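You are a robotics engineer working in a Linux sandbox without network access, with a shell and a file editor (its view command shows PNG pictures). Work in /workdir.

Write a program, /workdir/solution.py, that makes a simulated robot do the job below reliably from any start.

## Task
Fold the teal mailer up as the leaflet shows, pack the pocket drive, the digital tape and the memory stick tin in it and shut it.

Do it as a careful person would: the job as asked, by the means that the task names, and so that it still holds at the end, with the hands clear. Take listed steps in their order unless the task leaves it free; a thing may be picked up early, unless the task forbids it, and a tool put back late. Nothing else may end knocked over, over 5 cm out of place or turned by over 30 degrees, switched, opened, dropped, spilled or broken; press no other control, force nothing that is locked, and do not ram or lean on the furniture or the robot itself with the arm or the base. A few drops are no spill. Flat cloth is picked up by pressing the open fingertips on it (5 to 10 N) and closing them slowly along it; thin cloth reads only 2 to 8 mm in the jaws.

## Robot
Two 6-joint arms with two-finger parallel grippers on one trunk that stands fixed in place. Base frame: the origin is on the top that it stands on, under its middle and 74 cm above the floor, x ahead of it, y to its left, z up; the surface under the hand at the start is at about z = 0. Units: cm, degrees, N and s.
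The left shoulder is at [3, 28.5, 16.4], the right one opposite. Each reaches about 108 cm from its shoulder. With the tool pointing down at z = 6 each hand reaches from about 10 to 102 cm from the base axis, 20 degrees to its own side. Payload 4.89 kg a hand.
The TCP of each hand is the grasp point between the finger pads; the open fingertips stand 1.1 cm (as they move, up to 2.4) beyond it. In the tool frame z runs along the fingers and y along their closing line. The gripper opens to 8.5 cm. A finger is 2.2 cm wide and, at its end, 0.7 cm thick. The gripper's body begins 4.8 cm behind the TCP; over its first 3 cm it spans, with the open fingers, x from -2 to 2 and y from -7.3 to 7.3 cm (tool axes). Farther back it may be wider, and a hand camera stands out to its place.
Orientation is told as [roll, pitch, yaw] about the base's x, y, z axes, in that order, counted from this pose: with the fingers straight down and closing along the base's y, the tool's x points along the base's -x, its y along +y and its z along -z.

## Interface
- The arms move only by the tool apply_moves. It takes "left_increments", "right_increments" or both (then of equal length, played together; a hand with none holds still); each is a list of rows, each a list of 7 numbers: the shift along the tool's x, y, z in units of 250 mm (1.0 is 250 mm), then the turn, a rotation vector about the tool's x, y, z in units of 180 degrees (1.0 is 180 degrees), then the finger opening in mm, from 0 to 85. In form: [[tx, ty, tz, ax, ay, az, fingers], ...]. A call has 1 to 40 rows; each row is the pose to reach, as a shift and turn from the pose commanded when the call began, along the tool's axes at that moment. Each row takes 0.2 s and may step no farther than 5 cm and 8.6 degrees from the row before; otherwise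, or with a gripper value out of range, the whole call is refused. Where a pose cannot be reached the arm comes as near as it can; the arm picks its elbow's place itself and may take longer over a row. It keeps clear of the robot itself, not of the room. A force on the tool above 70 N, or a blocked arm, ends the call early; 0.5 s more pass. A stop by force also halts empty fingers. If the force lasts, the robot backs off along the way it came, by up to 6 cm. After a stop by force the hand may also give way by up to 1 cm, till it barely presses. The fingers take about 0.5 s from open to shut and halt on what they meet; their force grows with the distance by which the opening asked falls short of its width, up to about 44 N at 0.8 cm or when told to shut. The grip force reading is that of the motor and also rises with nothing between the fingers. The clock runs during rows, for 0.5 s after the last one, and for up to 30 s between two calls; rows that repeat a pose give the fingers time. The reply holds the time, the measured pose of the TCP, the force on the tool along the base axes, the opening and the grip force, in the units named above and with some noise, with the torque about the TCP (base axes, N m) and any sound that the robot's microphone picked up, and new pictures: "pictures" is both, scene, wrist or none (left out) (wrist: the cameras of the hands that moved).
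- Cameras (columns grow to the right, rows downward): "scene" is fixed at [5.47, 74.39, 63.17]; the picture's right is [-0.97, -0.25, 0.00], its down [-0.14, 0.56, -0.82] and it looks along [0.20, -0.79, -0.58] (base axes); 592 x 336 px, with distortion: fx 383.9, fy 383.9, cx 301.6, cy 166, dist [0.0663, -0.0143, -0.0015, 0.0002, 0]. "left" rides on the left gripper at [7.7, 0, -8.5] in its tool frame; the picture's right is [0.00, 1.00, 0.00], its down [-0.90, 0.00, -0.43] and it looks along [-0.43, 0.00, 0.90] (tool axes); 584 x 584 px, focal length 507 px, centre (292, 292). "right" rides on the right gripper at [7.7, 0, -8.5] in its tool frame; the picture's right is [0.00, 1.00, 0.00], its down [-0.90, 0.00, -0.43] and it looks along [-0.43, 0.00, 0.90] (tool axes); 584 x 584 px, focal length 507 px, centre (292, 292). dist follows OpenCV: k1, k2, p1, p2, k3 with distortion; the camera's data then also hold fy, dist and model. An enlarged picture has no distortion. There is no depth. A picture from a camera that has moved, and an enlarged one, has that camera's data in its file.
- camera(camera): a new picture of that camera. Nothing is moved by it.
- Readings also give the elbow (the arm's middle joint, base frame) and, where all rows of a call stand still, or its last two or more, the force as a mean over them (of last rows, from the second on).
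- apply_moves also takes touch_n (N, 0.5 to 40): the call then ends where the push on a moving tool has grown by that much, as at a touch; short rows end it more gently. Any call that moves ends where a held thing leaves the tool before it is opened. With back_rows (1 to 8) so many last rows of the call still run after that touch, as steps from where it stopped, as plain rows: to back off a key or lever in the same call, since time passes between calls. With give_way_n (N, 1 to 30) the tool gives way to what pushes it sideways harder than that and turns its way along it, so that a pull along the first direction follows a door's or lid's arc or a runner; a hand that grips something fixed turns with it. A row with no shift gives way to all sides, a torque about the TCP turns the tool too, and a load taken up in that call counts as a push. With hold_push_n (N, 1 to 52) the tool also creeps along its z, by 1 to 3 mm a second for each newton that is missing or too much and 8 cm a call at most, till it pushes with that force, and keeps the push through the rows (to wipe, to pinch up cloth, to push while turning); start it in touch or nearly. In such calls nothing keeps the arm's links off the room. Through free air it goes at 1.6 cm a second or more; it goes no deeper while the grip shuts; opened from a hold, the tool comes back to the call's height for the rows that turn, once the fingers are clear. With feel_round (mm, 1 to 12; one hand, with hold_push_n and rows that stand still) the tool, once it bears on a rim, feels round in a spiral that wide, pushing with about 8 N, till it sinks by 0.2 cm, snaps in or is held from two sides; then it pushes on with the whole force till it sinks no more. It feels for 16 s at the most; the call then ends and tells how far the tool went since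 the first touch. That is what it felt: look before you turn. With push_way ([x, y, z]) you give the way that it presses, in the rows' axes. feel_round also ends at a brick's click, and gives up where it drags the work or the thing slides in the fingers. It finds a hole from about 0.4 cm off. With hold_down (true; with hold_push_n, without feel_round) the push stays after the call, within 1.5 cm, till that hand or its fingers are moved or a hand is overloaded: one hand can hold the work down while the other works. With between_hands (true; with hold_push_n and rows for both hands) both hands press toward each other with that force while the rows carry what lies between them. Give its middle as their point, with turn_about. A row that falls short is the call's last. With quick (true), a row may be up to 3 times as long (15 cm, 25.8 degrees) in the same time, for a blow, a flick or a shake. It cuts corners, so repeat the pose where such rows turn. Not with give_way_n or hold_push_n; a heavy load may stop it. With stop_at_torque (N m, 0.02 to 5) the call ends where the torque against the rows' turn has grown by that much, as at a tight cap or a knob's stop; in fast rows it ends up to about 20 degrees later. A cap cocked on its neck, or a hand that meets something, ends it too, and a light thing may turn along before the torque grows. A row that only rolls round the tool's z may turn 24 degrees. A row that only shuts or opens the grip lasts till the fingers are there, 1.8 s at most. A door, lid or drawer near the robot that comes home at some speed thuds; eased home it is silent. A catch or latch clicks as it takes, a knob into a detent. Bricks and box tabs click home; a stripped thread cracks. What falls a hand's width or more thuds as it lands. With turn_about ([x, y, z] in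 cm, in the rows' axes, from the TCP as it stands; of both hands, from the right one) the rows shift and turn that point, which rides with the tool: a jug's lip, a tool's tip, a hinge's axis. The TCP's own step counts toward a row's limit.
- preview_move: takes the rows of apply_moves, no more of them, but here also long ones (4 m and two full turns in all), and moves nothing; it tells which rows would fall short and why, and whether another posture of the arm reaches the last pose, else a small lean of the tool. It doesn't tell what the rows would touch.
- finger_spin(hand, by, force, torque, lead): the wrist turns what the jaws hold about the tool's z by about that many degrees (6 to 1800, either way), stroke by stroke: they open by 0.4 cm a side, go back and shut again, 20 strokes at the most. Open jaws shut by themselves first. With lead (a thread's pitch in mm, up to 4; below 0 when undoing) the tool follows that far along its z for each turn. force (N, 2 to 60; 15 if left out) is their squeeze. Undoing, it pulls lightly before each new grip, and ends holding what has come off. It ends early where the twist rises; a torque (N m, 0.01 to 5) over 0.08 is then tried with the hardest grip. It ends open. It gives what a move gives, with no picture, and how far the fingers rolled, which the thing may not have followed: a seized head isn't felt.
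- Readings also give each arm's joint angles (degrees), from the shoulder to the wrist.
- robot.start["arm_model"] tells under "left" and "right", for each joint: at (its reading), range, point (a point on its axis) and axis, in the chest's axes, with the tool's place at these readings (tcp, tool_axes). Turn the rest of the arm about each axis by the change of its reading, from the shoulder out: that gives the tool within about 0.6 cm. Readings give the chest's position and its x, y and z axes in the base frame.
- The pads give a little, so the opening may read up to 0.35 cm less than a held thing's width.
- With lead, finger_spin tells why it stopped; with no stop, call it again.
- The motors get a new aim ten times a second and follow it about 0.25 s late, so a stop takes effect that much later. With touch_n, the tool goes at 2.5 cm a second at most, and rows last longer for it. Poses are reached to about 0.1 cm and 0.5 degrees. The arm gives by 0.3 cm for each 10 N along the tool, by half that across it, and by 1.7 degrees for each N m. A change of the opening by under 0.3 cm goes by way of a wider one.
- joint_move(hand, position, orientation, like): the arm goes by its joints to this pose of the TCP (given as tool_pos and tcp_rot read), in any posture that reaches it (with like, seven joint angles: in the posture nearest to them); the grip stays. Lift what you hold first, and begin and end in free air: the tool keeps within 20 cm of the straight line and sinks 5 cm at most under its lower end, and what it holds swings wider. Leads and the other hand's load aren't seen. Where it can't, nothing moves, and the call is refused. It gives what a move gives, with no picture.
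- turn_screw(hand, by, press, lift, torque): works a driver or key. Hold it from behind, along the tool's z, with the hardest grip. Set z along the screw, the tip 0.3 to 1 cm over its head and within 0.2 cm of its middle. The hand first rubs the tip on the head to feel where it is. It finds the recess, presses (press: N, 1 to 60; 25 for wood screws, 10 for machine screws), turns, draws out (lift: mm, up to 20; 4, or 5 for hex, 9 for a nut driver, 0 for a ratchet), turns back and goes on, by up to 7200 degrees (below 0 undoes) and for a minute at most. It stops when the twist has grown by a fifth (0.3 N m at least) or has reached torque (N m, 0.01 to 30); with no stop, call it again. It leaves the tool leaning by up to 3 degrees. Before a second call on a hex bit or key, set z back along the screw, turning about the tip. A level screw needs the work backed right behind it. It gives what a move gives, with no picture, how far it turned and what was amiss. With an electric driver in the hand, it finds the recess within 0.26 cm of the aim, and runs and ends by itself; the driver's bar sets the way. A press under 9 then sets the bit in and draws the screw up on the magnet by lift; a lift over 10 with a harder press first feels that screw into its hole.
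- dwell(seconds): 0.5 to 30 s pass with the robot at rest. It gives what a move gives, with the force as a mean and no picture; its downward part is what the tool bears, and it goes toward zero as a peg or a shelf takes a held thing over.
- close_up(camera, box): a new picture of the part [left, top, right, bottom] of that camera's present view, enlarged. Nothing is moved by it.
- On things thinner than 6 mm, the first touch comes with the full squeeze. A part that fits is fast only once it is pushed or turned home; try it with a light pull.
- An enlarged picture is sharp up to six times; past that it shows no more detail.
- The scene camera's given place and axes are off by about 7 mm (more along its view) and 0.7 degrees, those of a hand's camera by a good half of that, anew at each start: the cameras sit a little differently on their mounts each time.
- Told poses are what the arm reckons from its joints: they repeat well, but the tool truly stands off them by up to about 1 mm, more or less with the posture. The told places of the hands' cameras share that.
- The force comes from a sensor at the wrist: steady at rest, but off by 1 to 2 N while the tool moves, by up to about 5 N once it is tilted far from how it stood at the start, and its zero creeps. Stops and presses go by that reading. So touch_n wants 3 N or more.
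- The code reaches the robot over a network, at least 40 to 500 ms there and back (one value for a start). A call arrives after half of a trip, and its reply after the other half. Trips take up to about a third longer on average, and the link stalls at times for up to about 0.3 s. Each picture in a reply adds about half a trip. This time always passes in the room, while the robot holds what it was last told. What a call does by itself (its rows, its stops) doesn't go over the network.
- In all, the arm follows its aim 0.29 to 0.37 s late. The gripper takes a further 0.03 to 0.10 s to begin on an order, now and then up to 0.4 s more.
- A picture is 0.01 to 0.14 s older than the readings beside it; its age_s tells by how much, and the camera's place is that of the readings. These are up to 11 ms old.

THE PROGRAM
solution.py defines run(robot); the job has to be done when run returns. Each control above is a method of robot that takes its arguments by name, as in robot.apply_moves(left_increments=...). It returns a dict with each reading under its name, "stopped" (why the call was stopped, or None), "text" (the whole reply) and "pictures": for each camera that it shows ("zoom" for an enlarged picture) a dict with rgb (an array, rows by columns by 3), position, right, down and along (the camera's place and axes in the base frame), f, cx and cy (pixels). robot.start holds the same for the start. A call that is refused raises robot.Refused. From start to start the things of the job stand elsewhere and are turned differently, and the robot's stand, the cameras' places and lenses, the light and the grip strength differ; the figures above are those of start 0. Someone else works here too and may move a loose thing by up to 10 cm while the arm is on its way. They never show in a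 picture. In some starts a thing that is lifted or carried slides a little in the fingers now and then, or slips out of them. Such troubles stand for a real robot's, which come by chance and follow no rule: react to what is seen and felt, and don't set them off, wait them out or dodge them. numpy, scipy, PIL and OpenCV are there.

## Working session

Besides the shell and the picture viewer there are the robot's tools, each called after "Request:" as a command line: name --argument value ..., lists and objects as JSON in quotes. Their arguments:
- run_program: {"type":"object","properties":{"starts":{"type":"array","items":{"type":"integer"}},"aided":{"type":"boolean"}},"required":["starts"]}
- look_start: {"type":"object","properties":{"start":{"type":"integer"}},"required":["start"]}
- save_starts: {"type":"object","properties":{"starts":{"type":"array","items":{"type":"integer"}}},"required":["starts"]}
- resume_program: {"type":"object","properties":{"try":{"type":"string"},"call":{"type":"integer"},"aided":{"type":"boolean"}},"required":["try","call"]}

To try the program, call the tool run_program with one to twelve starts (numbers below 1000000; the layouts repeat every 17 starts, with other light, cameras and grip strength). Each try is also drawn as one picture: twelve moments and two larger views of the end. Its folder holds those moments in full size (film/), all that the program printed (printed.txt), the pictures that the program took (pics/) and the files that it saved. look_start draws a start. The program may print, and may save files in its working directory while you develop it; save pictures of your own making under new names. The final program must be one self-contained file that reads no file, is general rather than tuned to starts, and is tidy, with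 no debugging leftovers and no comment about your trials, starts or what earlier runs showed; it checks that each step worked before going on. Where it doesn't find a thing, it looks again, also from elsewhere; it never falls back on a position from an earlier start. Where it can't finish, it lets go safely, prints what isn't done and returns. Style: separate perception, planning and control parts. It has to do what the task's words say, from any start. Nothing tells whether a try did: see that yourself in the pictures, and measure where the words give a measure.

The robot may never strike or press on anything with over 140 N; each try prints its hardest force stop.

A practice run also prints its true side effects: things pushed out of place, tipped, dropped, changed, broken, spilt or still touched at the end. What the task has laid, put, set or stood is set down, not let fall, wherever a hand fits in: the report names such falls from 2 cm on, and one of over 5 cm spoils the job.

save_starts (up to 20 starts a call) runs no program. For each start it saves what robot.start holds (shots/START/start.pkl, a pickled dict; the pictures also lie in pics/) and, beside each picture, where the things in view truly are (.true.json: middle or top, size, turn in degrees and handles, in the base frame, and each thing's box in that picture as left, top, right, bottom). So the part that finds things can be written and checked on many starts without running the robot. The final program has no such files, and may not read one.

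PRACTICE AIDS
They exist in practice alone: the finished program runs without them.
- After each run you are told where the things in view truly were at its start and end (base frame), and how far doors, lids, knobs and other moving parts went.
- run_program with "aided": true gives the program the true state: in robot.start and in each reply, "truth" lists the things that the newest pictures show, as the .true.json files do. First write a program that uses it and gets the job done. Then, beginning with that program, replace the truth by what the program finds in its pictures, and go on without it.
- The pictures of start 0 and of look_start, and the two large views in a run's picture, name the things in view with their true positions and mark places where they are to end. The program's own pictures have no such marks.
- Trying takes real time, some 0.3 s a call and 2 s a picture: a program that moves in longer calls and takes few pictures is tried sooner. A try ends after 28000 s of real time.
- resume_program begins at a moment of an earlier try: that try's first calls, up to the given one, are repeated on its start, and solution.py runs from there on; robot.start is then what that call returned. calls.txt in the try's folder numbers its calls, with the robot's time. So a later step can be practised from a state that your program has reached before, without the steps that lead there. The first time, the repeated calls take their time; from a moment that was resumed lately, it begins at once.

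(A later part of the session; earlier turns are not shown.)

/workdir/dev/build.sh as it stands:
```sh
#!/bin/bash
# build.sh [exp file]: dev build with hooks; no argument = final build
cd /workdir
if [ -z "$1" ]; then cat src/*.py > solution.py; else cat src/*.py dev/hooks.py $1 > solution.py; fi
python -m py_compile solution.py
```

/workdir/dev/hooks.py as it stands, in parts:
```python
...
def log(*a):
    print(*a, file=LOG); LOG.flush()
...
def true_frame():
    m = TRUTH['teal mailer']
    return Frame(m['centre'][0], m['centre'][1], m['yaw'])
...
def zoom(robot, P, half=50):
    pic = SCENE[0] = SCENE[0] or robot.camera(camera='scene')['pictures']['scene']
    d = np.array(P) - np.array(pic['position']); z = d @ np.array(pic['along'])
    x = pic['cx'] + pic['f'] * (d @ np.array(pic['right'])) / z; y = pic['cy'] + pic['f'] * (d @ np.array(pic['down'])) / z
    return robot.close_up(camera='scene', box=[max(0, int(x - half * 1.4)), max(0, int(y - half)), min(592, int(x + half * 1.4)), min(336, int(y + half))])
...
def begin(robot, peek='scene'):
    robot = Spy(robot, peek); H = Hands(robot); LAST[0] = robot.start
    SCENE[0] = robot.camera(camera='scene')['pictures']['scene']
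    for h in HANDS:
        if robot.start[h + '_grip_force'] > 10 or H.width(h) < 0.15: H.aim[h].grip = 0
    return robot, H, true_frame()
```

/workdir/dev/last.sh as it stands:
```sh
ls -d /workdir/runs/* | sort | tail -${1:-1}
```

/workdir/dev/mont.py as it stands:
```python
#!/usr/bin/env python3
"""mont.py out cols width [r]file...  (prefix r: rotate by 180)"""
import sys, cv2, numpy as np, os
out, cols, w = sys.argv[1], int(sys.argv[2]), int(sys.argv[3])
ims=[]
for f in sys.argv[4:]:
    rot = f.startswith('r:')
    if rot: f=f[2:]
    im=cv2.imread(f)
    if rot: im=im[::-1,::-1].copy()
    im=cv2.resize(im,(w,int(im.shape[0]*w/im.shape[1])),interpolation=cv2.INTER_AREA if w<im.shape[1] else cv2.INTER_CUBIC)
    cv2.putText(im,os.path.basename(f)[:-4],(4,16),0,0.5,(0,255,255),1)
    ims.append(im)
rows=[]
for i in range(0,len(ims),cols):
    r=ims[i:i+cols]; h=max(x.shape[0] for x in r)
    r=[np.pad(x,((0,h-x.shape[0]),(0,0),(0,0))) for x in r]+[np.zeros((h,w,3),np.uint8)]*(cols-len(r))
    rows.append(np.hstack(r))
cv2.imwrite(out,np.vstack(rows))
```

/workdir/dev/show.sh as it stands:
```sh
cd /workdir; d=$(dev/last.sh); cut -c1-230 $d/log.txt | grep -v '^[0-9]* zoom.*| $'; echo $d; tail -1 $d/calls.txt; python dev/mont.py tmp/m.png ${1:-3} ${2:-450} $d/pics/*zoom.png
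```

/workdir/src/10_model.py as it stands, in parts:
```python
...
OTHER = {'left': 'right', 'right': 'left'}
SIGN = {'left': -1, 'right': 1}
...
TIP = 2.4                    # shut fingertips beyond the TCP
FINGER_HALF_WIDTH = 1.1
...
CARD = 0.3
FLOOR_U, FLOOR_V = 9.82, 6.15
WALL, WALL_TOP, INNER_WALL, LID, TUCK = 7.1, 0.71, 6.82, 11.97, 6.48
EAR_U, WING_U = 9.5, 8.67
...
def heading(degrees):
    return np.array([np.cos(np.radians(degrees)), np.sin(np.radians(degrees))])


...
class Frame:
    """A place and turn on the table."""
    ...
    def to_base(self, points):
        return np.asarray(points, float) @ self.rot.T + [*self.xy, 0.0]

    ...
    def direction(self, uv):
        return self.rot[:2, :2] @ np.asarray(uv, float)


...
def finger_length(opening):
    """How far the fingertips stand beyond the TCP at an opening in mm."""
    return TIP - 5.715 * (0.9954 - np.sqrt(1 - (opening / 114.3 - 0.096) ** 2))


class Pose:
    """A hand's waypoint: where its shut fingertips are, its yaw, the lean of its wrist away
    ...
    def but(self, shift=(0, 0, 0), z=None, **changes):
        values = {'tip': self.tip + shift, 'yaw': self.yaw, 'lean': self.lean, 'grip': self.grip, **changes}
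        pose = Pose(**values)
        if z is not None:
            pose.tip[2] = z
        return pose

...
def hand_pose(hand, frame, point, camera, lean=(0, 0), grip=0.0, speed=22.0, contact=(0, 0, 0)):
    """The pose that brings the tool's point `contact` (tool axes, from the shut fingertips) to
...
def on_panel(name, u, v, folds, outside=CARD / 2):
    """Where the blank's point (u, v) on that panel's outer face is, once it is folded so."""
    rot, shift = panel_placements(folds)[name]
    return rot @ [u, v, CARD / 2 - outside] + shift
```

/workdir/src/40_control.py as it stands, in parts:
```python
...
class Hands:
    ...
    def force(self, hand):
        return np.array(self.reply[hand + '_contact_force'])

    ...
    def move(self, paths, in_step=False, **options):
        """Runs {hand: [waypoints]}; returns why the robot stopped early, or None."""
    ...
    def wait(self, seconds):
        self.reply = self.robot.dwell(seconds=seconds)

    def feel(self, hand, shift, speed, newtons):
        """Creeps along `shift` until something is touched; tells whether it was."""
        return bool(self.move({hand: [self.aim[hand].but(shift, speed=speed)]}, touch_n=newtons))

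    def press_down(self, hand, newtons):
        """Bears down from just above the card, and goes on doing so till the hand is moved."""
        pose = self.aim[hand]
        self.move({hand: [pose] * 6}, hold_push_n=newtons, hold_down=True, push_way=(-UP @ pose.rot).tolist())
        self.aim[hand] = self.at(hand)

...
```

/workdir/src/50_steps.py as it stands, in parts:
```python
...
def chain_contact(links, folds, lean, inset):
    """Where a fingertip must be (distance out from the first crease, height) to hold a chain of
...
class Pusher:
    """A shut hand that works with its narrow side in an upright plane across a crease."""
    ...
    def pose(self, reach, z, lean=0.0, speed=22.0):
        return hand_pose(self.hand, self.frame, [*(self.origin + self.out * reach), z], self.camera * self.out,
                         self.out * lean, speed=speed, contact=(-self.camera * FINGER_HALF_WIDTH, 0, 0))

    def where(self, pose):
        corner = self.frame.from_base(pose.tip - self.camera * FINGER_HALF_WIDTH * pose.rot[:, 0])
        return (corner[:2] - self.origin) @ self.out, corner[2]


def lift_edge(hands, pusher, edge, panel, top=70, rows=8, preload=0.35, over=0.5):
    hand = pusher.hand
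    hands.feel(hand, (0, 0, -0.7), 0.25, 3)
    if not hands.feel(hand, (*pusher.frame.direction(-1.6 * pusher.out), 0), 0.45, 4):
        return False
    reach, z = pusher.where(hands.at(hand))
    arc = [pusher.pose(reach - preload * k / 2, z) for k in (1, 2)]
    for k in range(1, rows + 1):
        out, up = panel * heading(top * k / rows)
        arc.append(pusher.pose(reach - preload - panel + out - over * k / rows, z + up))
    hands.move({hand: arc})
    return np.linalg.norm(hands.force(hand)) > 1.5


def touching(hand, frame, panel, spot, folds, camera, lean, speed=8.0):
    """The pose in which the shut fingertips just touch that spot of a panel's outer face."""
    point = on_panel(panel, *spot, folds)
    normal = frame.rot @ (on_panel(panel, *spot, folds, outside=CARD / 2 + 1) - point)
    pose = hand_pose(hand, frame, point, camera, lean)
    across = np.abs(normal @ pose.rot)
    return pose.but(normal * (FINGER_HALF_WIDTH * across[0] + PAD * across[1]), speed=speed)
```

```bash
/workdir/dev/show.sh
```

```text
start M[33.1, -9.0, 0.2] y-90 t0 F=90 B=69 lbe=78 drive[7.8, 25.3, 1.3] y-84 t0 tape[16.4, 26.2, 1.3] y-84 t0 tin[24.7, 27.0, 1.4] y-84 t0
1 begin<run None | 
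2 run<<module> 111.3 L(-18.5 2.9 10.04) g0.00 f(0 -1 0) R(4.0 -6.2 3.03) g0.28 f(1 -1 5)  | M[37.1, -8.0, 0.2] y-90 t0
3 ear<run 116.6 L(-6.9 -2.6 2.40) g0.00 f(0 1 1) rf(1 0 2)  | M[37.0, -8.0, 0.2] y-90 t0 lfe=147
4 wait<ear 120.7 rf(1 -1 2)  | M[37.0, -7.9, 0.2] y-90 t0
5 ear<run 123.0 L(-17.0 -2.0 9.95) g0.00 f(1 0 0)  | M[37.0, -8.0, 0.2] y-90 t0 lfe=84
6 run<<module> 128.0 L(-6.5 -0.6 0.66) g0.00 f(0 0 0) R(19.9 2.0 10.95) g0.00 f(0 0 -1)  | F=78
7 press_down<run 129.9 L(-6.5 -0.6 0.25) g0.00 f(-6 -7 30)  | 
8 ear<run 134.8 lf(-5 -6 30) R(6.8 4.0 3.64) g0.00 f(0 0 0)  | rbe=145
9 wait<ear 138.9 lf(-5 -5 30)  | 
10 ear<run 141.2 lf(-5 -5 29) R(17.0 2.1 9.94) g0.00 f(0 0 -1)  | B=67 rbe=83
11 ear<run 146.8 lf(-4 -5 29) R(6.9 -3.7 3.66) g0.00 f(1 1 1)  | F=73 rfe=145
12 wait<ear 150.8 lf(-4 -5 29)  | 
13 ear<run 153.2 lf(-4 -4 29) R(17.0 -2.1 10.05) g0.00 f(0 0 0)  | M[37.1, -8.0, 0.2] y-90 t0 F=71 rfe=83
15 run<<module> 157.2 lf(-4 -4 29) R(26.4 -1.1 0.28) g0.00 f(0 0 1)  | 
16 feel<lift_edge 159.4 lf(-3 -3 29) R(26.4 -1.1 -0.01) g0.00 f(0 0 1) stopped in row 8 (right hand): the force on the tool changed by as much as was asked; the commanded pose now l | 
17 feel<lift_edge 161.8 lf(-3 -3 29) R(25.8 -1.1 -0.01) g0.00 f(0 0 0) stopped in row 9 (right hand): the force on the tool changed by as much as was asked; the commanded pose now l | 
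18 lift_edge<run 164.5 lf(-4 -3 28) R(20.6 -1.1 6.76) g0.00 f(5 -2 12)  | rt=4 ri=71
lift True
19 run<<module> 166.3 lf(-4 -4 29) R(25.1 -1.1 1.04) g0.00 f(0 0 0)  | rt=0 ri=33
20 run<<module> 170.1 lf(-4 -3 29) R(10.7 -1.0 8.11) g0.00 f(2 1 4)  | ro=60 rt=13 ri=93
22 run<<module> 172.1 lf(-3 -3 29) R(9.3 -1.0 7.82) g0.00 f(1 1 11)  | rfe=96 rbe=102 ro=69 ri=95
24 wait<run 174.8 lf(-3 -3 29) rf(1 1 11)  | rt=11
25 run<<module> 176.1 lf(-3 -3 29) R(8.7 -1.1 9.05) g0.00 f(0 1 1)  | rfe=83 rbe=83 ro=67 rt=7 ri=87
26 run<<module> 179.2 lf(-3 -3 29) R(7.8 -1.1 9.00) g0.00 f(1 0 0)  | ro=64 ri=91
28 run<<module> 181.0 lf(-3 -3 29) R(8.5 -1.1 7.36) g6.20 f(0 -1 3)  | rbe=78 ro=42 rt=9 ri=106
29 run<<module> 183.4 lf(-3 -3 29) R(7.3 -1.1 4.73) g6.15 f(4 0 9)  | M[37.1, -8.1, 0.2] y-90 t0 F=73 rfe=116 rbe=116 ro=60 ri=104
31 run<<module> 185.0 lf(-3 -3 29) R(8.4 -1.0 4.00) g5.25 f(7 -2 25)  | M[37.1, -8.0, 0.2] y-90 t0 B=70 rfe=122 rbe=122 ro=63
33 run<<module> 187.5 lf(-3 -3 28) R(9.5 -1.0 3.61) g5.28 f(3 0 17)  | B=67 rfe=103 rbe=104 ro=55
34 run<<module> 193.7 lf(-3 -3 29) R(9.5 -1.0 3.60) g5.28 f(4 0 16)  | 
/workdir/runs/018_start7
85 193.8 s close_up
```

View /workdir/tmp/m.png

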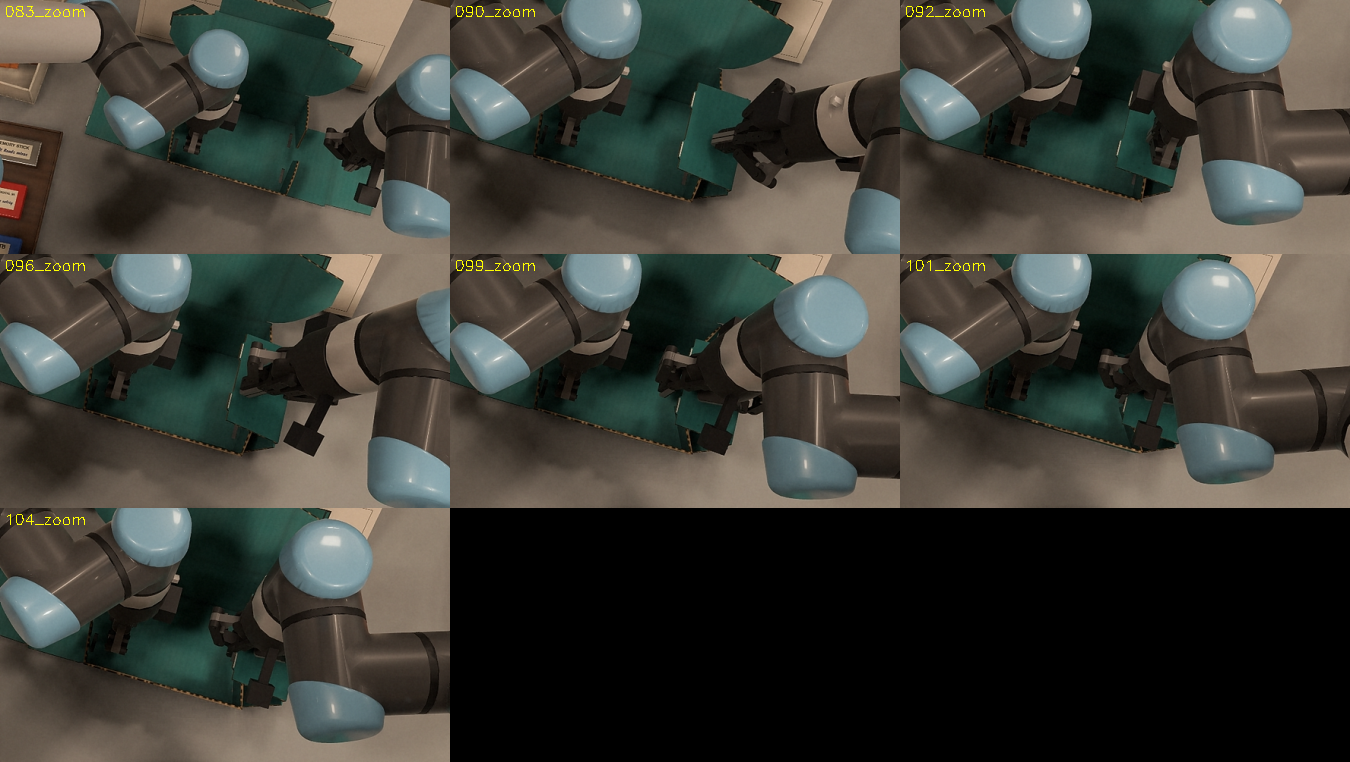

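```bash
cd /workdir && cp dev/exp.py dev/exp_side.py
cat > dev/exp.py <<'E'
def run(robot):
    robot, H, F = begin(robot)
    P = Pusher('right', F, (0, -1), FLOOR_V, -3)
    for a in (148, 156, 164, 172, 180, 190):
        H.move({'right': [P.pose(*chain_contact([WALL], [135], 20, 1.3), 10, 10), P.pose(*chain_contact([WALL], [a], 20, 1.3), 0, 1.5)]})
        H.wait(4)
        f = np.linalg.norm(H.force('right'))
        H.move({'right': [P.pose(*chain_contact([WALL], [a], 20, 1.5), 10, 10) for a in (135, 110, 90, 70)]})
        if f > 40: break
    zoom(robot, F.to_base((0, -6, 3)), 60)
E
dev/build.sh dev/exp.py
```

```text
(no output)
```

Request:
resume_program --try "014_start7" --call 18 --aided true

```text
start 7: the program ran to its end; ended at 86 s after 17 calls; force stops 0; side effects: masters back is still touched; picture: runs/019_start7/film.png
truly, at the start (base frame, cm): teal mailer middle [19.6, -12.7, 0.2], turned -78.0 degrees; pocket drive middle [7.8, 25.3, 1.3], turned -84.0 degrees; teal mailer inside top [20.0, -12.6, 0.3], turned -78.0 degrees; digital tape middle [16.4, 26.2, 1.3], turned -84.0 degrees; memory stick tin middle [24.7, 27.0, 1.4], turned -84.0 degrees; leaflet middle [62.0, -7.1, 13.3], turned -89.0 degrees; teal mailer tuck flap middle [47.3, -6.5, 0.2], turned to -0.0 degrees (shut 90.0, open 0.0); teal mailer left lid wing middle [35.9, 2.6, 0.2], turned to 0.0 degrees (shut 90.0, open 0.0); orange t-shirt middle [48.0, 38.9, 4.0], its own corners (two of the hem, then the upper outer ends) [[47.6, 30.8, 0.7], [45.7, 38.4, 0.6], [57.8, 40.5, 0.6], [40.7, 32.8, 0.8]], the middle of its top edge [53.3, 48.1, 0.7], 17% lying open; teal mailer lid middle [38.4, -8.5, 0.2], turned to -0.0 degrees (shut 90.0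, open 0.0); shirt basket middle [49.0, 38.0, 3.0], turned -90.0 degrees; teal mailer left back ear middle [26.3, 1.4, 0.2], turned to 0.0 degrees (shut 90.0, open 0.0); teal mailer right lid wing middle [40.8, -19.6, 0.2], turned to 0.0 degrees (shut 90.0, open 0.0); teal mailer back wall middle [29.1, -10.6, 0.2], turned to -0.0 degrees (shut 90.0, open 0.0); teal mailer right back ear middle [31.6, -22.6, 0.2], turned to 0.0 degrees (shut 90.0, open 0.0); teal mailer left outer wall middle [16.7, 0.4, 0.2], turned to 0.0 degrees (shut 90.0, open 0.0)
truly, at the end (base frame, cm): teal mailer middle [20.1, -12.7, 0.2], turned -78.0 degrees; pocket drive middle [7.8, 25.3, 1.3], turned -84.0 degrees; teal mailer inside top [20.5, -12.6, 0.3], turned -78.0 degrees; digital tape middle [16.4, 26.2, 1.3], turned -84.0 degrees; memory stick tin middle [24.7, 27.0, 1.4], turned -84.0 degrees; teal mailer back wall middle [29.6, -10.6, 0.2], turned to 0.0 degrees (shut 90.0, open 0.0); teal mailer front wall middle [14.7, -13.9, 3.6], turned to 99.1 degrees (shut 90.0, open 0.0); teal mailer left front ear middle [10.3, -3.1, 3.8], turned to -45.0 degrees (shut 90.0, open 0.0); teal mailer lid middle [39.0, -8.6, 0.2], turned to 0.1 degrees (shut 90.0, open 0.0); teal mailer left lid wing middle [36.6, 2.5, 0.2], turned to 0.1 degrees (shut 90.0, open 0.0); teal mailer left outer wall middle [17.3, 0.4, 0.2], turned to 0.2 degrees (shut 90.0, open 0.0); teal mailer right front ear middle [15.2, -25.5, 3.8], turned to -45.0 degrees (shut 90.0, open 0.0); teal mailer right back ear middle [32.1, -22.7, 0.2], turned to 0.1 degrees (shut 90.0, open 0.0); teal mailer left wall top middle [16.5, 4.2, 0.2], turned to -0.0 degrees (shut 90.0, open 0.0); teal mailer right lid wing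 middle [41.4, -19.7, 0.2], turned to 0.1 degrees (shut 90.0, open 0.0); teal mailer right outer wall middle [23.0, -25.8, 0.2], turned to 0.0 degrees (shut 90.0, open 0.0)
truly, parts that move: teal mailer tuck flap turns from 90 (shut) to 0 (open) degrees: -0 at the start, -0 to -0 on the way, -0 at the end; teal mailer left lid wing turns from 90 (shut) to 0 (open) degrees: 0 at the start, 0 to 0.1 on the way, 0.1 at the end; teal mailer lid turns from 90 (shut) to 0 (open) degrees: -0 at the start, -0 to 0.1 on the way, 0.1 at the end; teal mailer left back ear turns from 90 (shut) to 0 (open) degrees: 0 at the start, 0 to 0.2 on the way, 0.2 at the end; teal mailer right lid wing turns from 90 (shut) to 0 (open) degrees: 0 at the start, 0 to 0.1 on the way, 0.1 at the end; teal mailer back wall turns from 90 (shut) to 0 (open) degrees: -0 at the start, -0 to 5.9 on the way, 0 at the end; teal mailer right back ear turns from 90 (shut) to 0 (open) degrees: 0 at the start, 0 to 0.1 on the way, 0.1 at the end; teal mailer left outer wall turns from 90 (shut) to 0 (open) degrees: 0 at the start, 0 to 0.9 on the way, 0.2 at the end
```

```bash
/workdir/dev/show.sh
```

```text
start M[20.1, -12.7, 0.3] y-78 t2 F=136 B=2 lfe=-2 rfe=-2 drive[7.8, 25.3, 1.3] y-84 t0 tape[16.4, 26.2, 1.3] y-84 t0 tin[24.7, 27.0, 1.4] y-84 t0
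1 begin<run None | 
2 run<<module> 38.3 lf(0 7 24) R(-3.0 -2.9 3.55) g0.00 f(2 -20 11)  | M[20.1, -12.7, 0.2] y-78 t0 F=143 B=0 lfe=-11
3 wait<run 42.9 lf(0 7 24) rf(2 -9 5)  | F=147 lfe=-24
4 run<<module> 44.8 lf(0 8 25) R(-2.9 -9.2 5.08) g0.00 f(0 0 1)  | F=86 lfe=-9 rfe=-9
5 run<<module> 47.7 lf(1 8 25) R(-3.1 -2.5 3.24) g0.00 f(2 -23 20)  | F=148 lfe=-22
6 wait<run 52.3 lf(1 8 25) rf(0 -9 7)  | F=153 lfe=-45
7 run<<module> 54.2 lf(0 8 25) R(-3.0 -9.3 5.19) g0.00 f(0 0 0)  | F=90 lfe=-20 rfe=-20
8 run<<module> 57.8 lf(1 8 25) R(-3.1 -2.2 2.72) g0.00 f(1 -22 29)  | F=154 lfe=-39
9 wait<run 62.4 lf(1 8 25) rf(0 -8 10)  | F=161 lfe=-73
10 run<<module> 64.3 lf(-3 8 26) R(-3.0 -9.3 5.13) g0.00 f(0 -1 0)  | F=95 lfe=-38 rfe=-38
11 run<<module> 68.2 lf(-3 8 26) R(-3.1 -1.9 1.92) g0.00 f(2 -18 27)  | F=162 lfe=-72
12 wait<run 72.8 lf(-3 8 25) rf(2 -17 25)  | lfe=-79
13 run<<module> 74.7 lf(0 7 25) R(-3.0 -9.3 5.25) g0.00 f(0 0 0)  | F=97 lfe=-44 rfe=-44
14 run<<module> 79.2 lf(-1 7 26) R(-3.1 -1.9 1.56) g0.00 f(2 -23 37)  | F=166 lfe=-79
15 wait<run 83.8 lf(0 7 26) rf(3 -22 38)  | 
16 run<<module> 85.9 lf(1 8 25) R(-2.9 -9.2 5.17) g0.00 f(0 0 0)  | F=99 lfe=-45
/workdir/runs/019_start7
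35 86.0 s close_up
```

```bash
cd /workdir
python - <<'E'
s=open('src/50_steps.py').read()
i=s.index('def lift_edge'); j=s.index('def touching')
s=s[:i]+s[j:]
s+='''def press_on(hands, hand, frame, spot, camera, lean=(0, 0), via=(), meanwhile=()):
    """Sets a shut fingertip on the card and holds it down. The other hand may travel meanwhile."""
    pose = hand_pose(hand, frame, (*spot, CARD + 0.35), camera, lean)
    paths = {hand: [*via, pose.but(z=11), pose.but(z=2), pose.but(speed=8)]}
    if meanwhile:
        paths[OTHER[hand]] = list(meanwhile)
    hands.move(paths)
    hands.press_down(hand, 30)


def lift_edge(hands, pusher, edge, panel, top):
    """Catches a flat panel's free edge with the side of a fingertip and swings it up to `top`."""
    hand, preload, rows = pusher.hand, 0.35, round(top / 9)
    hands.move({hand: [pusher.pose(edge + 0.8, 2), pusher.pose(edge + 0.8, 0.25, speed=8)]})
    hands.feel(hand, (0, 0, -0.7), 0.25, 3)
    if not hands.feel(hand, (*pusher.frame.direction(-1.8 * pusher.out), 0), 0.45, 4):
        return False
    reach, z = pusher.where(hands.at(hand))
    arc = [pusher.pose(reach - preload * k / 2, z) for k in (1, 2)]
    for k in range(1, rows + 1):
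        out, up = panel * heading(top * k / rows)
        arc.append(pusher.pose(reach - preload - panel + out - 0.5 * k / rows, z + up))
    hands.move({hand: arc})
    return np.linalg.norm(hands.force(hand)) > 1.5


def raise_front_wall(hands, frame, hand, u):
    pusher = Pusher(hand, frame, (0, -1), FLOOR_V, u)
    at = lambda fold, inset, lean, speed: pusher.pose(*chain_contact([WALL], [fold], 20, inset), lean, speed)
    press_on(hands, OTHER[hand], frame, (u, 9), (-1, 0.3), meanwhile=[pusher.pose(WALL + 0.8, 20), pusher.pose(WALL + 0.8, 3)])
    lift_edge(hands, pusher, WALL, WALL, 70)
    hands.move({hand: [pusher.pose(WALL + 1, 7, 10), pusher.pose(WALL + 0.3, 1.2, 20, 10)]
                + [at(fold, 2.4, 20, 7) for fold in (32, 45, 60, 75, 90)]
                + [at(112, 2, 15, 7), at(135, 1.5, 10, 7), at(160, 1.4, 0, 0.7)]})
    hands.wait(3.5)
    hands.move({hand: [at(fold, 1.5, 10, 10) for fold in (135, 110, 85)] + [pusher.pose(2, 11)]})


def handle(hand, frame, z=3.0, grip=0.0, v=-FLOOR_V, speed=22.0):
    """The pose of a hand that holds the front wall."""
    return hand_pose(hand, frame, (4 * SIGN[hand], v, z), (SIGN[hand], 0), grip=grip, speed=speed)


def take_handle(hands, hand, frame, z=3.0, via=(), meanwhile=()):
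    paths = {hand: [*via, handle(hand, frame, 11, 46, -6.7), handle(hand, frame, 5, 46, -6.7, 12), handle(hand, frame, z, 46, speed=8)]}
    if meanwhile:
        paths[OTHER[hand]] = list(meanwhile)
    hands.move(paths)
    hands.move({hand: [handle(hand, frame, z)] * 3})


def leave_handle(hand, frame, z=3.0):
    return [handle(hand, frame, z, 30)] * 2 + [handle(hand, frame, 11, 30)]


def raise_back_wall(hands, frame):
    reach = WALL + LID + TUCK
    pusher = Pusher('left', frame, (0, 1), FLOOR_V, 2.5, camera=-1)
    hands.move({'right': [handle('right', frame, 0.95)], 'left': [pusher.pose(reach + 0.8, 15)]})
    lift_edge(hands, pusher, reach, TUCK, 64)
    press_on(hands, 'left', frame, (-18.5, 2), (-1, 0), (-15, 0), via=[pusher.pose(reach + 0.3, 7), pusher.pose(reach - 2, 12)])

    def folds(back, lid, tuck):
        return {'back': back, 'lid': lid, 'tuck': tuck}

    def beside(u, z, speed=22):
        return hand_pose('right', frame, (u, 29, z), (1, 0), (35, 0), speed=speed, contact=(FINGER_HALF_WIDTH, 0, 0))

    def under(angles, depth):
        return hand_pose('right', frame, on_panel('tuck', 8.25, 29.2, folds(*angles)), (1, 0), (35, 0), speed=6,
                         contact=(-FINGER_HALF_WIDTH, 0, -depth))

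    def behind(panel, v, angles, speed=8, lean=15):
        return hand_pose('right', frame, on_panel(panel, 3, v, folds(*angles)), (0, 1), (0, lean), speed=speed,
                         contact=(-FINGER_HALF_WIDTH, 0, 0))

    hands.move({'right': leave_handle('right', frame, 1.2) + [beside(12, 10), beside(12, 2), beside(12, 0.2, 8)]})
    hands.move({'right': [beside(11.5, 0.15, 3), beside(8.8, 0.15, 3)]})
    hands.move({'right': [under((6, 6, 32), 3)] + [under((back, 13, 36), 3.5) for back in (15, 28, 40)]})
    hands.move({'right': [behind('tuck', 27, (62, 13, 33)), behind('lid', 24, (80, 12, 30)), behind('lid', 20, (95, 10, 30)),
                          behind('lid', 15, (108, 5, 30)), behind('back', 11.6, (120, 0, 30))]})
    hands.move({'right': [behind('back', 11.7, (135, 0, 0), lean=10), behind('back', 11.8, (160, 0, 0), 0.7, 5)]})
    hands.wait(3.5)
    hands.move({'right': [behind('back', 11.6, (back, 0, 0), 10) for back in (135, 115, 95, 75)] + [behind('lid', 20, (75, 0, 0), 20)]})


def fold_ear(hands, frame, hand, wall):
    s, w, name = SIGN[hand], 1 if wall == 'back' else -1, f'{hand} {wall} ear'

    def lean(fold):
        return (45 * s, -np.interp(fold, (40, 100), (0, 14))) if wall == 'back' else (0, 0)

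    def free(u, v, z, fold, speed=22):
        return hand_pose(hand, frame, (s * u, w * v, z), (0, -1), lean(fold), speed=speed)

    def at(fold, height, speed=8):
        spot = (s * (EAR_U + 4.2), w * (FLOOR_V + height))
        return touching(hand, frame, name, spot, {wall: 90, name: fold}, (0, -1), lean(fold), speed)

    way = [free(19.5, 4, 6, 0), free(18, 12.3, 4, 0), free(12.5, 12, 3.5, 0, 15)] if wall == 'back' else [free(12.5, 12, 10, 0), free(12.5, 12, 3.5, 0, 15)]
    sweep = [at(fold, np.interp(fold, (40, 120), (3.3, 1.2))) for fold in (-35, -15, 5, 25, 45, 65, 85, 105, 120, 133, 143)]
    hands.move({hand: way + sweep})
    hands.wait(3.5)
    hands.move({hand: [at(fold, 1.1, 12) for fold in (120, 100, 80, 62)] + [free(16, 2.5, 4, 60)] + [free(16, 2, 10, 60)]})


def roll_side(hands, frame, hand):
    s, along = SIGN[hand], -0.8
    pusher = Pusher(hand, frame, (s, 0), FLOOR_U, along)
    reach = WALL + WALL_TOP + INNER_WALL
    hands.move({hand: [pusher.pose(reach + 0.8, 10)]})
    lift_edge(hands, pusher, reach, INNER_WALL, 70)
    arc = [(8.8, 9), (8.2, 22), (7.2, 35), (6.2, 50), (5.6, 68), (5.6, 88)]
    hands.move({hand: [pusher.pose(reach + 0.5, 7, 15), pusher.pose(reach - 0.3, 1.5, 30, 10)]
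                + [pusher.pose(*(radius * heading(slope)), 30, 6) for radius, slope in arc]})
    hands.wait(1.5)

    def jaws(out, z, lean, grip, speed=5):
        """The outer finger's tip at that place beside the outer wall's crease."""
        return hand_pose(hand, frame, (s * (FLOOR_U + out), along, z), (0, -1), (s * lean, 0), grip, speed,
                         contact=(0, -s * grip / 20, finger_length(grip) - TIP))

    hands.move({hand: [pusher.pose(3, 4.5, 30, 10), pusher.pose(6, 3, 30, 10), pusher.pose(11, 4, 30), jaws(11, 7, 40, 0, 22)]})
    hands.move({hand: [jaws(13, 3.6, 40, 64, 10), jaws(6.8, 3.0, 40, 64)]})
    hands.move({hand: [jaws(4.4, 3.9, 40, 60), jaws(2.7, 4.9, 36, 60)]})
    hands.move({hand: [jaws(1.4, 5.3, 32, 60), jaws(0.2, 5.4, 26, 60)]})
    hands.move({hand: [jaws(0.2, 5.0, 17, 56), jaws(0.2, 4.3, 9, 52)]})
    hands.move({hand: [jaws(0.2, 3.7, 3, 46), jaws(0.2, 3.3, 0, 38)]})
    hands.move({hand: [jaws(0.15, 3.2, 0, grip) for grip in (32, 26, 20, 15, 10)]})
    hands.move({hand: [jaws(-0.35, 3.2, 0, 0)] * 2})
    hands.move({hand: [jaws(-0.35, 2.4, 0, 0, 1)]})


'''
open('src/50_steps.py','w').write(s)
E
cat > dev/exp.py <<'E'
def run(robot):
    robot, H, F = begin(robot)
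    raise_front_wall(H, F, 'right', -3)
    F = true_frame()
    take_handle(H, 'right', F, 1.2, meanwhile=[H.aim['left'].but(z=14), Pose((38, 8, 20), -150)])
    F = Frame(16.5, -11, -82)
    H.move({'right': [handle('right', F, 1.2, speed=6)]})
    raise_back_wall(H, F)
    F = true_frame()
    take_handle(H, 'right', F, via=[H.aim['right'].but((1, 0, 0), z=29), handle('right', F, 29, 46)], meanwhile=[H.aim['left'].but(z=14), Pose((33, 22, 16), 0)])
    F = Frame(37, -8, -90)
    H.move({'right': [handle('right', F, speed=8)]})
    fold_ear(H, F, 'left', 'back'); fold_ear(H, F, 'left', 'front')
    H.move({'right': leave_handle('right', F) + [hand_pose('right', F, (20, -2, 11), (0, -1), (20, 0))], 'left': [hand_pose('left', F, (-17, -2, 11), (-1, 0))]})
    press_on(H, 'left', F, (-6.5, -0.7), (-1, 0))
    fold_ear(H, F, 'right', 'back'); fold_ear(H, F, 'right', 'front')
    zoom(robot, F.to_base((0, 0, 5)), 60)
    roll_side(H, F, 'right')
    zoom(robot, F.to_base((5, 0, 5)), 45)
    H.move({'right': [H.aim['right'].but(grip=30)] * 2 + [H.aim['right'].but(grip=30, z=10), H.aim['right'].but((0, -15, 0), grip=30, z=12)]})
    zoom(robot, F.to_base((5, 0, 5)), 45)
E
dev/build.sh dev/exp.py
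```

```text
(no output)
```

Request:
resume_program --try "014_start7" --call 9 --aided true

```text
start 7: the program crashed; ended at 150 s after 42 calls; force stops 1, the hardest at 81 N; side effects: masters is still touched; masters right back ear is still touched; picture: runs/020_start7/film.png
truly, at the start (base frame, cm): teal mailer middle [19.6, -12.7, 0.2], turned -78.0 degrees; pocket drive middle [7.8, 25.3, 1.3], turned -84.0 degrees; teal mailer inside top [20.0, -12.6, 0.3], turned -78.0 degrees; digital tape middle [16.4, 26.2, 1.3], turned -84.0 degrees; memory stick tin middle [24.7, 27.0, 1.4], turned -84.0 degrees; leaflet middle [62.0, -7.1, 13.3], turned -89.0 degrees; teal mailer tuck flap middle [47.3, -6.5, 0.2], turned to -0.0 degrees (shut 90.0, open 0.0); teal mailer left lid wing middle [35.9, 2.6, 0.2], turned to 0.0 degrees (shut 90.0, open 0.0); orange t-shirt middle [48.0, 38.9, 4.0], its own corners (two of the hem, then the upper outer ends) [[47.6, 30.8, 0.7], [45.7, 38.4, 0.6], [57.8, 40.5, 0.6], [40.7, 32.8, 0.8]], the middle of its top edge [53.3, 48.1, 0.7], 17% lying open; teal mailer lid middle [38.4, -8.5, 0.2], turned to -0.0 degrees (shut 90.0, open 0.0); shirt basket middle [49.0, 38.0, 3.0], turned -90.0 degrees; teal mailer left back ear middle [26.3, 1.4, 0.2], turned to 0.0 degrees (shut 90.0, open 0.0); teal mailer right lid wing middle [40.8, -19.6, 0.2], turned to 0.0 degrees (shut 90.0, open 0.0); teal mailer back wall middle [29.1, -10.6, 0.2], turned to -0.0 degrees (shut 90.0, open 0.0); teal mailer right back ear middle [31.6, -22.6, 0.2], turned to 0.0 degrees (shut 90.0, open 0.0); teal mailer left outer wall middle [16.7, 0.4, 0.2], turned to 0.0 degrees (shut 90.0, open 0.0)
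truly, at the end (base frame, cm): teal mailer middle [36.1, -9.7, 0.2], turned -90.0 degrees; pocket drive middle [7.8, 25.3, 1.3], turned -84.0 degrees; teal mailer inside top [36.5, -9.7, 0.3], turned -90.0 degrees; digital tape middle [16.4, 26.2, 1.3], turned -84.0 degrees; memory stick tin middle [24.7, 27.0, 1.4], turned -84.0 degrees; teal mailer right back ear middle [41.3, -17.0, 3.8], turned to 145.3 degrees (shut 90.0, open 0.0); teal mailer left front ear middle [32.3, 1.2, 3.6], turned to 59.1 degrees (shut 90.0, open 0.0); teal mailer left outer wall middle [36.2, 3.7, 0.2], turned to 0.4 degrees (shut 90.0, open 0.0); teal mailer right outer wall middle [36.0, -23.1, 0.2], turned to 0.2 degrees (shut 90.0, open 0.0); teal mailer left back ear middle [41.6, 2.1, 3.8], turned to 31.1 degrees (shut 90.0, open 0.0); teal mailer back wall middle [43.0, -9.7, 3.6], turned to 78.4 degrees (shut 90.0, open 0.0); teal mailer front wall middle [29.9, -9.7, 3.7], turned to 88.5 degrees (shut 90.0, open 0.0); teal mailer right front ear middle [28.8, -21.8, 3.5], turned to -20.8 degrees (shut 90.0, open 0.0); teal mailer right lid wing middle [42.7, -20.2, 13.4], turned to 50.0 degrees (shut 90.0, open 0.0); teal mailer left inner wall middle [36.2, 11.4, 0.3], turned to 0.9 degrees (shut 90.0, open 0.0); teal mailer right inner wall middle [36.0, -30.8, 0.2], turned to 0.1 degrees (shut 90.0, open 0.0)
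truly, parts that move: teal mailer tuck flap turns from 90 (shut) to 0 (open) degrees: -0 at the start, -0 to 67.2 on the way, 29.5 at the end; teal mailer left lid wing turns from 90 (shut) to 0 (open) degrees: 0 at the start, -0.3 to 1 on the way, -0.3 at the end; teal mailer lid turns from 90 (shut) to 0 (open) degrees: -0 at the start, -2.6 to 12.6 on the way, 0.6 at the end; teal mailer left back ear turns from 90 (shut) to 0 (open) degrees: 0 at the start, -44.5 to 31.1 on the way, 31.1 at the end; teal mailer right lid wing turns from 90 (shut) to 0 (open) degrees: 0 at the start, 0 to 50 on the way, 50 at the end; teal mailer back wall turns from 90 (shut) to 0 (open) degrees: -0 at the start, -0 to 152.7 on the way, 78.4 at the end; teal mailer right back ear turns from 90 (shut) to 0 (open) degrees: 0 at the start, -44.5 to 160.1 on the way, 145.3 at the end; teal mailer left outer wall turns from 90 (shut) to 0 (open) degrees: 0 at the start, -6.9 to 3.1 on the way, 0.4 at the end
Traceback (most recent call last):
  File "solution.py", line 533, in run
    fold_ear(H, F, 'right', 'back'); fold_ear(H, F, 'right', 'front')
    ~~~~~~~~^^^^^^^^^^^^^^^^^^^^^^^
  File "solution.py", line 414, in fold_ear
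    hands.move({hand: [at(fold, 1.1, 12) for fold in (120, 100, 80, 62)] + [free(16, 2.5, 4, 60)] + [free(16, 2, 10, 60)]})
    ~~~~~~~~~~^^^^^^^^^^^^^^^^^^^^^^^^^^^^^^^^^^^^^^^^^^^^^^^^^^^^^^^^^^^^^^^^^^^^^^^^^^^^^^^^^^^^^^^^^^^^^^^^^^^^^^^^^^^^^
  File "solution.py", line 249, in move
    raise Failure('a hand could not get where it had to go')
<run_path>.Failure: a hand could not get where it had to go
```

```bash
cd /workdir; sed -i 's/<<module>//; s/^cd \/workdir; d=\$(dev\/last.sh); cut -c1-230 \$d\/log.txt/cd \/workdir; d=$(dev\/last.sh); sed -e "s\/<<module>\/\/; s\/<run\/\/; s\/ g0.00\/\/g; s\/: the force on the tool changed[^|]*\/ \/" $d\/log.txt | cut -c1-230/' dev/show.sh; cat > dev/show.sh <<'E'
cd /workdir; d=${D:-$(dev/last.sh)}; sed -e 's/<<module>//; s/<run//; s/ g0.00//g; s/: the force on the tool changed[^|]*/ /; s/  */ /g' $d/log.txt | cut -c1-230 | grep -v '^[0-9]* zoom.*| $' | tail -n +${FROM:-1}; echo $d; tail -1 $d/calls.txt; python dev/mont.py tmp/m.png ${1:-3} ${2:-450} $d/pics/*zoom.png
E
dev/show.sh
```

```text
start M[19.6, -12.7, 0.2] y-78 t0 drive[7.8, 25.3, 1.3] y-84 t0 tape[16.4, 26.2, 1.3] y-84 t0 tin[24.7, 27.0, 1.4] y-84 t0
1 begin None | 
2 press_on<raise_front_wall 15.4 L(-3.1 9.0 0.58) f(1 0 0) R(-2.9 -15.3 3.06) f(0 0 1) | 
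3 press_down<press_on 17.4 L(-3.0 9.0 0.25) f(-8 -4 29) | 
4 lift_edge<raise_front_wall 18.7 lf(-8 -3 29) R(-3.0 -15.1 0.27) f(0 0 0) | 
5 feel<lift_edge 20.7 lf(-7 -3 29) R(-3.0 -15.1 -0.03) f(0 0 1) stopped in row 7 (right hand) | 
6 feel<lift_edge 23.6 lf(-7 -4 29) R(-3.0 -14.4 0.00) f(0 0 1) stopped in row 11 (right hand) | 
7 lift_edge<raise_front_wall 26.3 lf(-5 7 31) R(-3.0 -9.4 6.87) f(2 -6 7) | M[20.0, -12.7, 0.2] y-78 t0 F=74
8 raise_front_wall 34.2 lf(-4 8 30) R(-3.1 -3.1 2.77) f(0 -28 23) | F=149 lfe=-26 rfe=-26
9 wait<raise_front_wall 38.3 lf(-4 8 30) rf(1 -9 7) | F=156 lfe=-54 rfe=-54
10 raise_front_wall 40.7 lf(-4 8 30) R(-3.1 -9.6 10.99) f(1 0 -1) | F=89 lfe=-24 rfe=-24
11 take_handle 45.2 L(-16.6 22.0 18.65) f(0 0 0) R(4.1 -6.0 1.20) g4.65 f(1 1 0) | M[19.9, -12.7, 0.2] y-78 t0
12 take_handle 46.6 R(4.0 -6.2 1.19) g0.28 f(1 0 0) | M[20.0, -12.7, 0.2] y-78 t0
13 run 48.1 R(4.0 -6.2 1.20) g0.28 f(1 0 0) | M[16.5, -11.0, 0.2] y-82 t0
14 raise_back_wall 53.0 L(2.7 33.4 15.03) f(1 0 0) R(4.1 -6.2 1.19) g0.28 f(1 -1 8) | M[16.6, -10.9, 0.2] y-82 t0
15 lift_edge<raise_back_wall 54.8 L(2.6 33.5 0.32) f(0 0 1) rf(1 -2 9) | 
16 feel<lift_edge 57.1 L(2.4 33.5 0.00) f(0 0 1) stopped in row 9 (left hand) | M[16.6, -11.0, 0.2] y-82 t0
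17 feel<lift_edge 60.2 L(2.4 32.8 0.03) f(1 1 0) stopped in row 12 (left hand) | M[16.5, -11.0, 0.2] y-82 t0
18 lift_edge<raise_back_wall 62.7 L(2.6 28.9 6.11) f(0 6 6) rf(1 -7 0) | M[16.2, -11.0, 0.2] y-82 t0 F=91 T=67
19 press_on<raise_back_wall 67.5 L(-18.4 1.9 0.58) f(1 0 2) | M[16.5, -11.0, 0.2] y-82 t0
20 press_down<press_on 69.4 L(-18.4 1.9 0.50) f(-5 -4 32) | 
21 raise_back_wall 73.7 lf(-6 -5 32) R(11.1 29.0 0.78) f(1 0 -1) | T=30
22 raise_back_wall 75.7 lf(-5 -5 31) R(8.0 29.0 0.79) f(3 2 -2) | M[16.5, -11.0, 0.4] y-82 t1
23 raise_back_wall 79.8 lf(-5 -5 31) R(7.1 19.0 14.72) f(1 2 -1) | M[16.5, -11.0, 0.7] y-82 t3 L=13 lo=3
24 raise_back_wall 86.0 lf(-5 -5 31) R(3.1 4.6 4.73) f(1 2 2) | M[16.5, -11.0, 0.2] y-82 t0 F=89 B=120 L=1 lo=-0
25 raise_back_wall 90.3 lf(-4 -5 31) R(3.0 2.5 3.08) f(5 14 23) | B=148 lbe=-24 rbe=-24
26 wait<raise_back_wall 94.4 lf(-4 -5 32) rf(2 7 14) | F=82 B=153 L=-3 lbe=-44 rbe=-44
27 raise_back_wall 96.7 lf(-5 -4 31) R(3.1 11.0 13.24) f(1 0 1) | M[16.4, -11.0, 0.2] y-82 t0 B=88 L=0 lbe=-19 rbe=-19
28 take_handle 102.6 L(-30.4 21.0 15.02) f(1 0 1) R(4.1 -6.2 2.96) g4.65 f(0 0 0) | rfe=-19
29 take_handle 104.0 R(4.0 -6.2 3.07) g0.28 f(0 1 0) | M[16.5, -11.0, 0.2] y-82 t0 F=90 B=86
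30 run 107.3 R(3.9 -6.2 2.98) g0.28 f(0 -1 1) | M[37.0, -8.1, 0.2] y-90 t0 B=84
31 fold_ear 112.4 L(-13.1 4.7 3.61) f(0 2 0) stops so far: 1, the hardest at 81 N stopped in row 23 (left hand): the force on the tool passed its limit at 81 N (the readings are from after the | M[36.0, -9.3, 0.6] y-88 t2 F=92 B=1
32 wait<fold_ear 116.5 lf(1 2 1) rf(1 -2 0) stops so far: 1, the hardest at 81 N | 
33 fold_ear 119.0 L(-17.6 2.8 10.02) f(1 -1 0) stops so far: 1, the hardest at 81 N | M[36.2, -9.6, 0.5] y-90 t2 B=88 L=1 lo=-2
34 fold_ear 124.6 L(-8.6 -1.2 1.56) f(0 2 6) stops so far: 1, the hardest at 81 N | M[36.0, -9.6, 0.2] y-89 t1 B=86 lfe=130 lo=0 ro=0
35 wait<fold_ear 128.7 lf(0 2 5) stops so far: 1, the hardest at 81 N | 
36 fold_ear 131.1 L(-17.6 -1.1 10.00) f(1 0 0) stops so far: 1, the hardest at 81 N | M[36.1, -9.6, 0.3] y-90 t1 F=90 B=84 lfe=59
37 run 135.1 L(-18.5 -1.1 11.00) f(1 0 0) R(19.1 -1.5 11.31) f(0 0 0) stops so far: 1, the hardest at 81 N | M[36.1, -9.6, 0.2] y-90 t0
38 press_on 137.2 L(-8.2 0.2 0.64) f(0 0 1) stops so far: 1, the hardest at 81 N | 
39 press_down<press_on 139.2 L(-8.2 0.2 0.27) f(-5 -6 29) stops so far: 1, the hardest at 81 N | M[36.1, -9.7, 0.2] y-90 t0
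40 fold_ear 144.5 lf(-3 -5 29) R(5.1 3.6 1.40) f(0 0 -1) stops so far: 1, the hardest at 81 N | F=89 B=79 rfe=-21 rbe=160 rw=50
41 wait<fold_ear 148.6 lf(-3 -5 29) stops so far: 1, the hardest at 81 N | 
42 fold_ear 149.7 lf(-3 -5 29) R(6.5 3.0 1.26) f(0 0 -1) right hand out of reach, approached as far as the arm can: row 2 (row 2: the arm would meet the robot's body; stops so far: 1, the hardest at 81 N | rbe=145
/workdir/runs/020_start7
51 149.7 s apply_moves
[ WARN:0@0.010] global loadsave.cpp:275 findDecoder imread_('/workdir/runs/020_start7/pics/*zoom.png'): can't open/read file: check file path/integrity
Traceback (most recent call last):
  File "/workdir/dev/mont.py", line 11, in <module>
    im=cv2.resize(im,(w,int(im.shape[0]*w/im.shape[1])),interpolation=cv2.INTER_AREA if w<im.shape[1] else cv2.INTER_CUBIC)
                            ^^^^^^^^
AttributeError: 'NoneType' object has no attribute 'shape'
```

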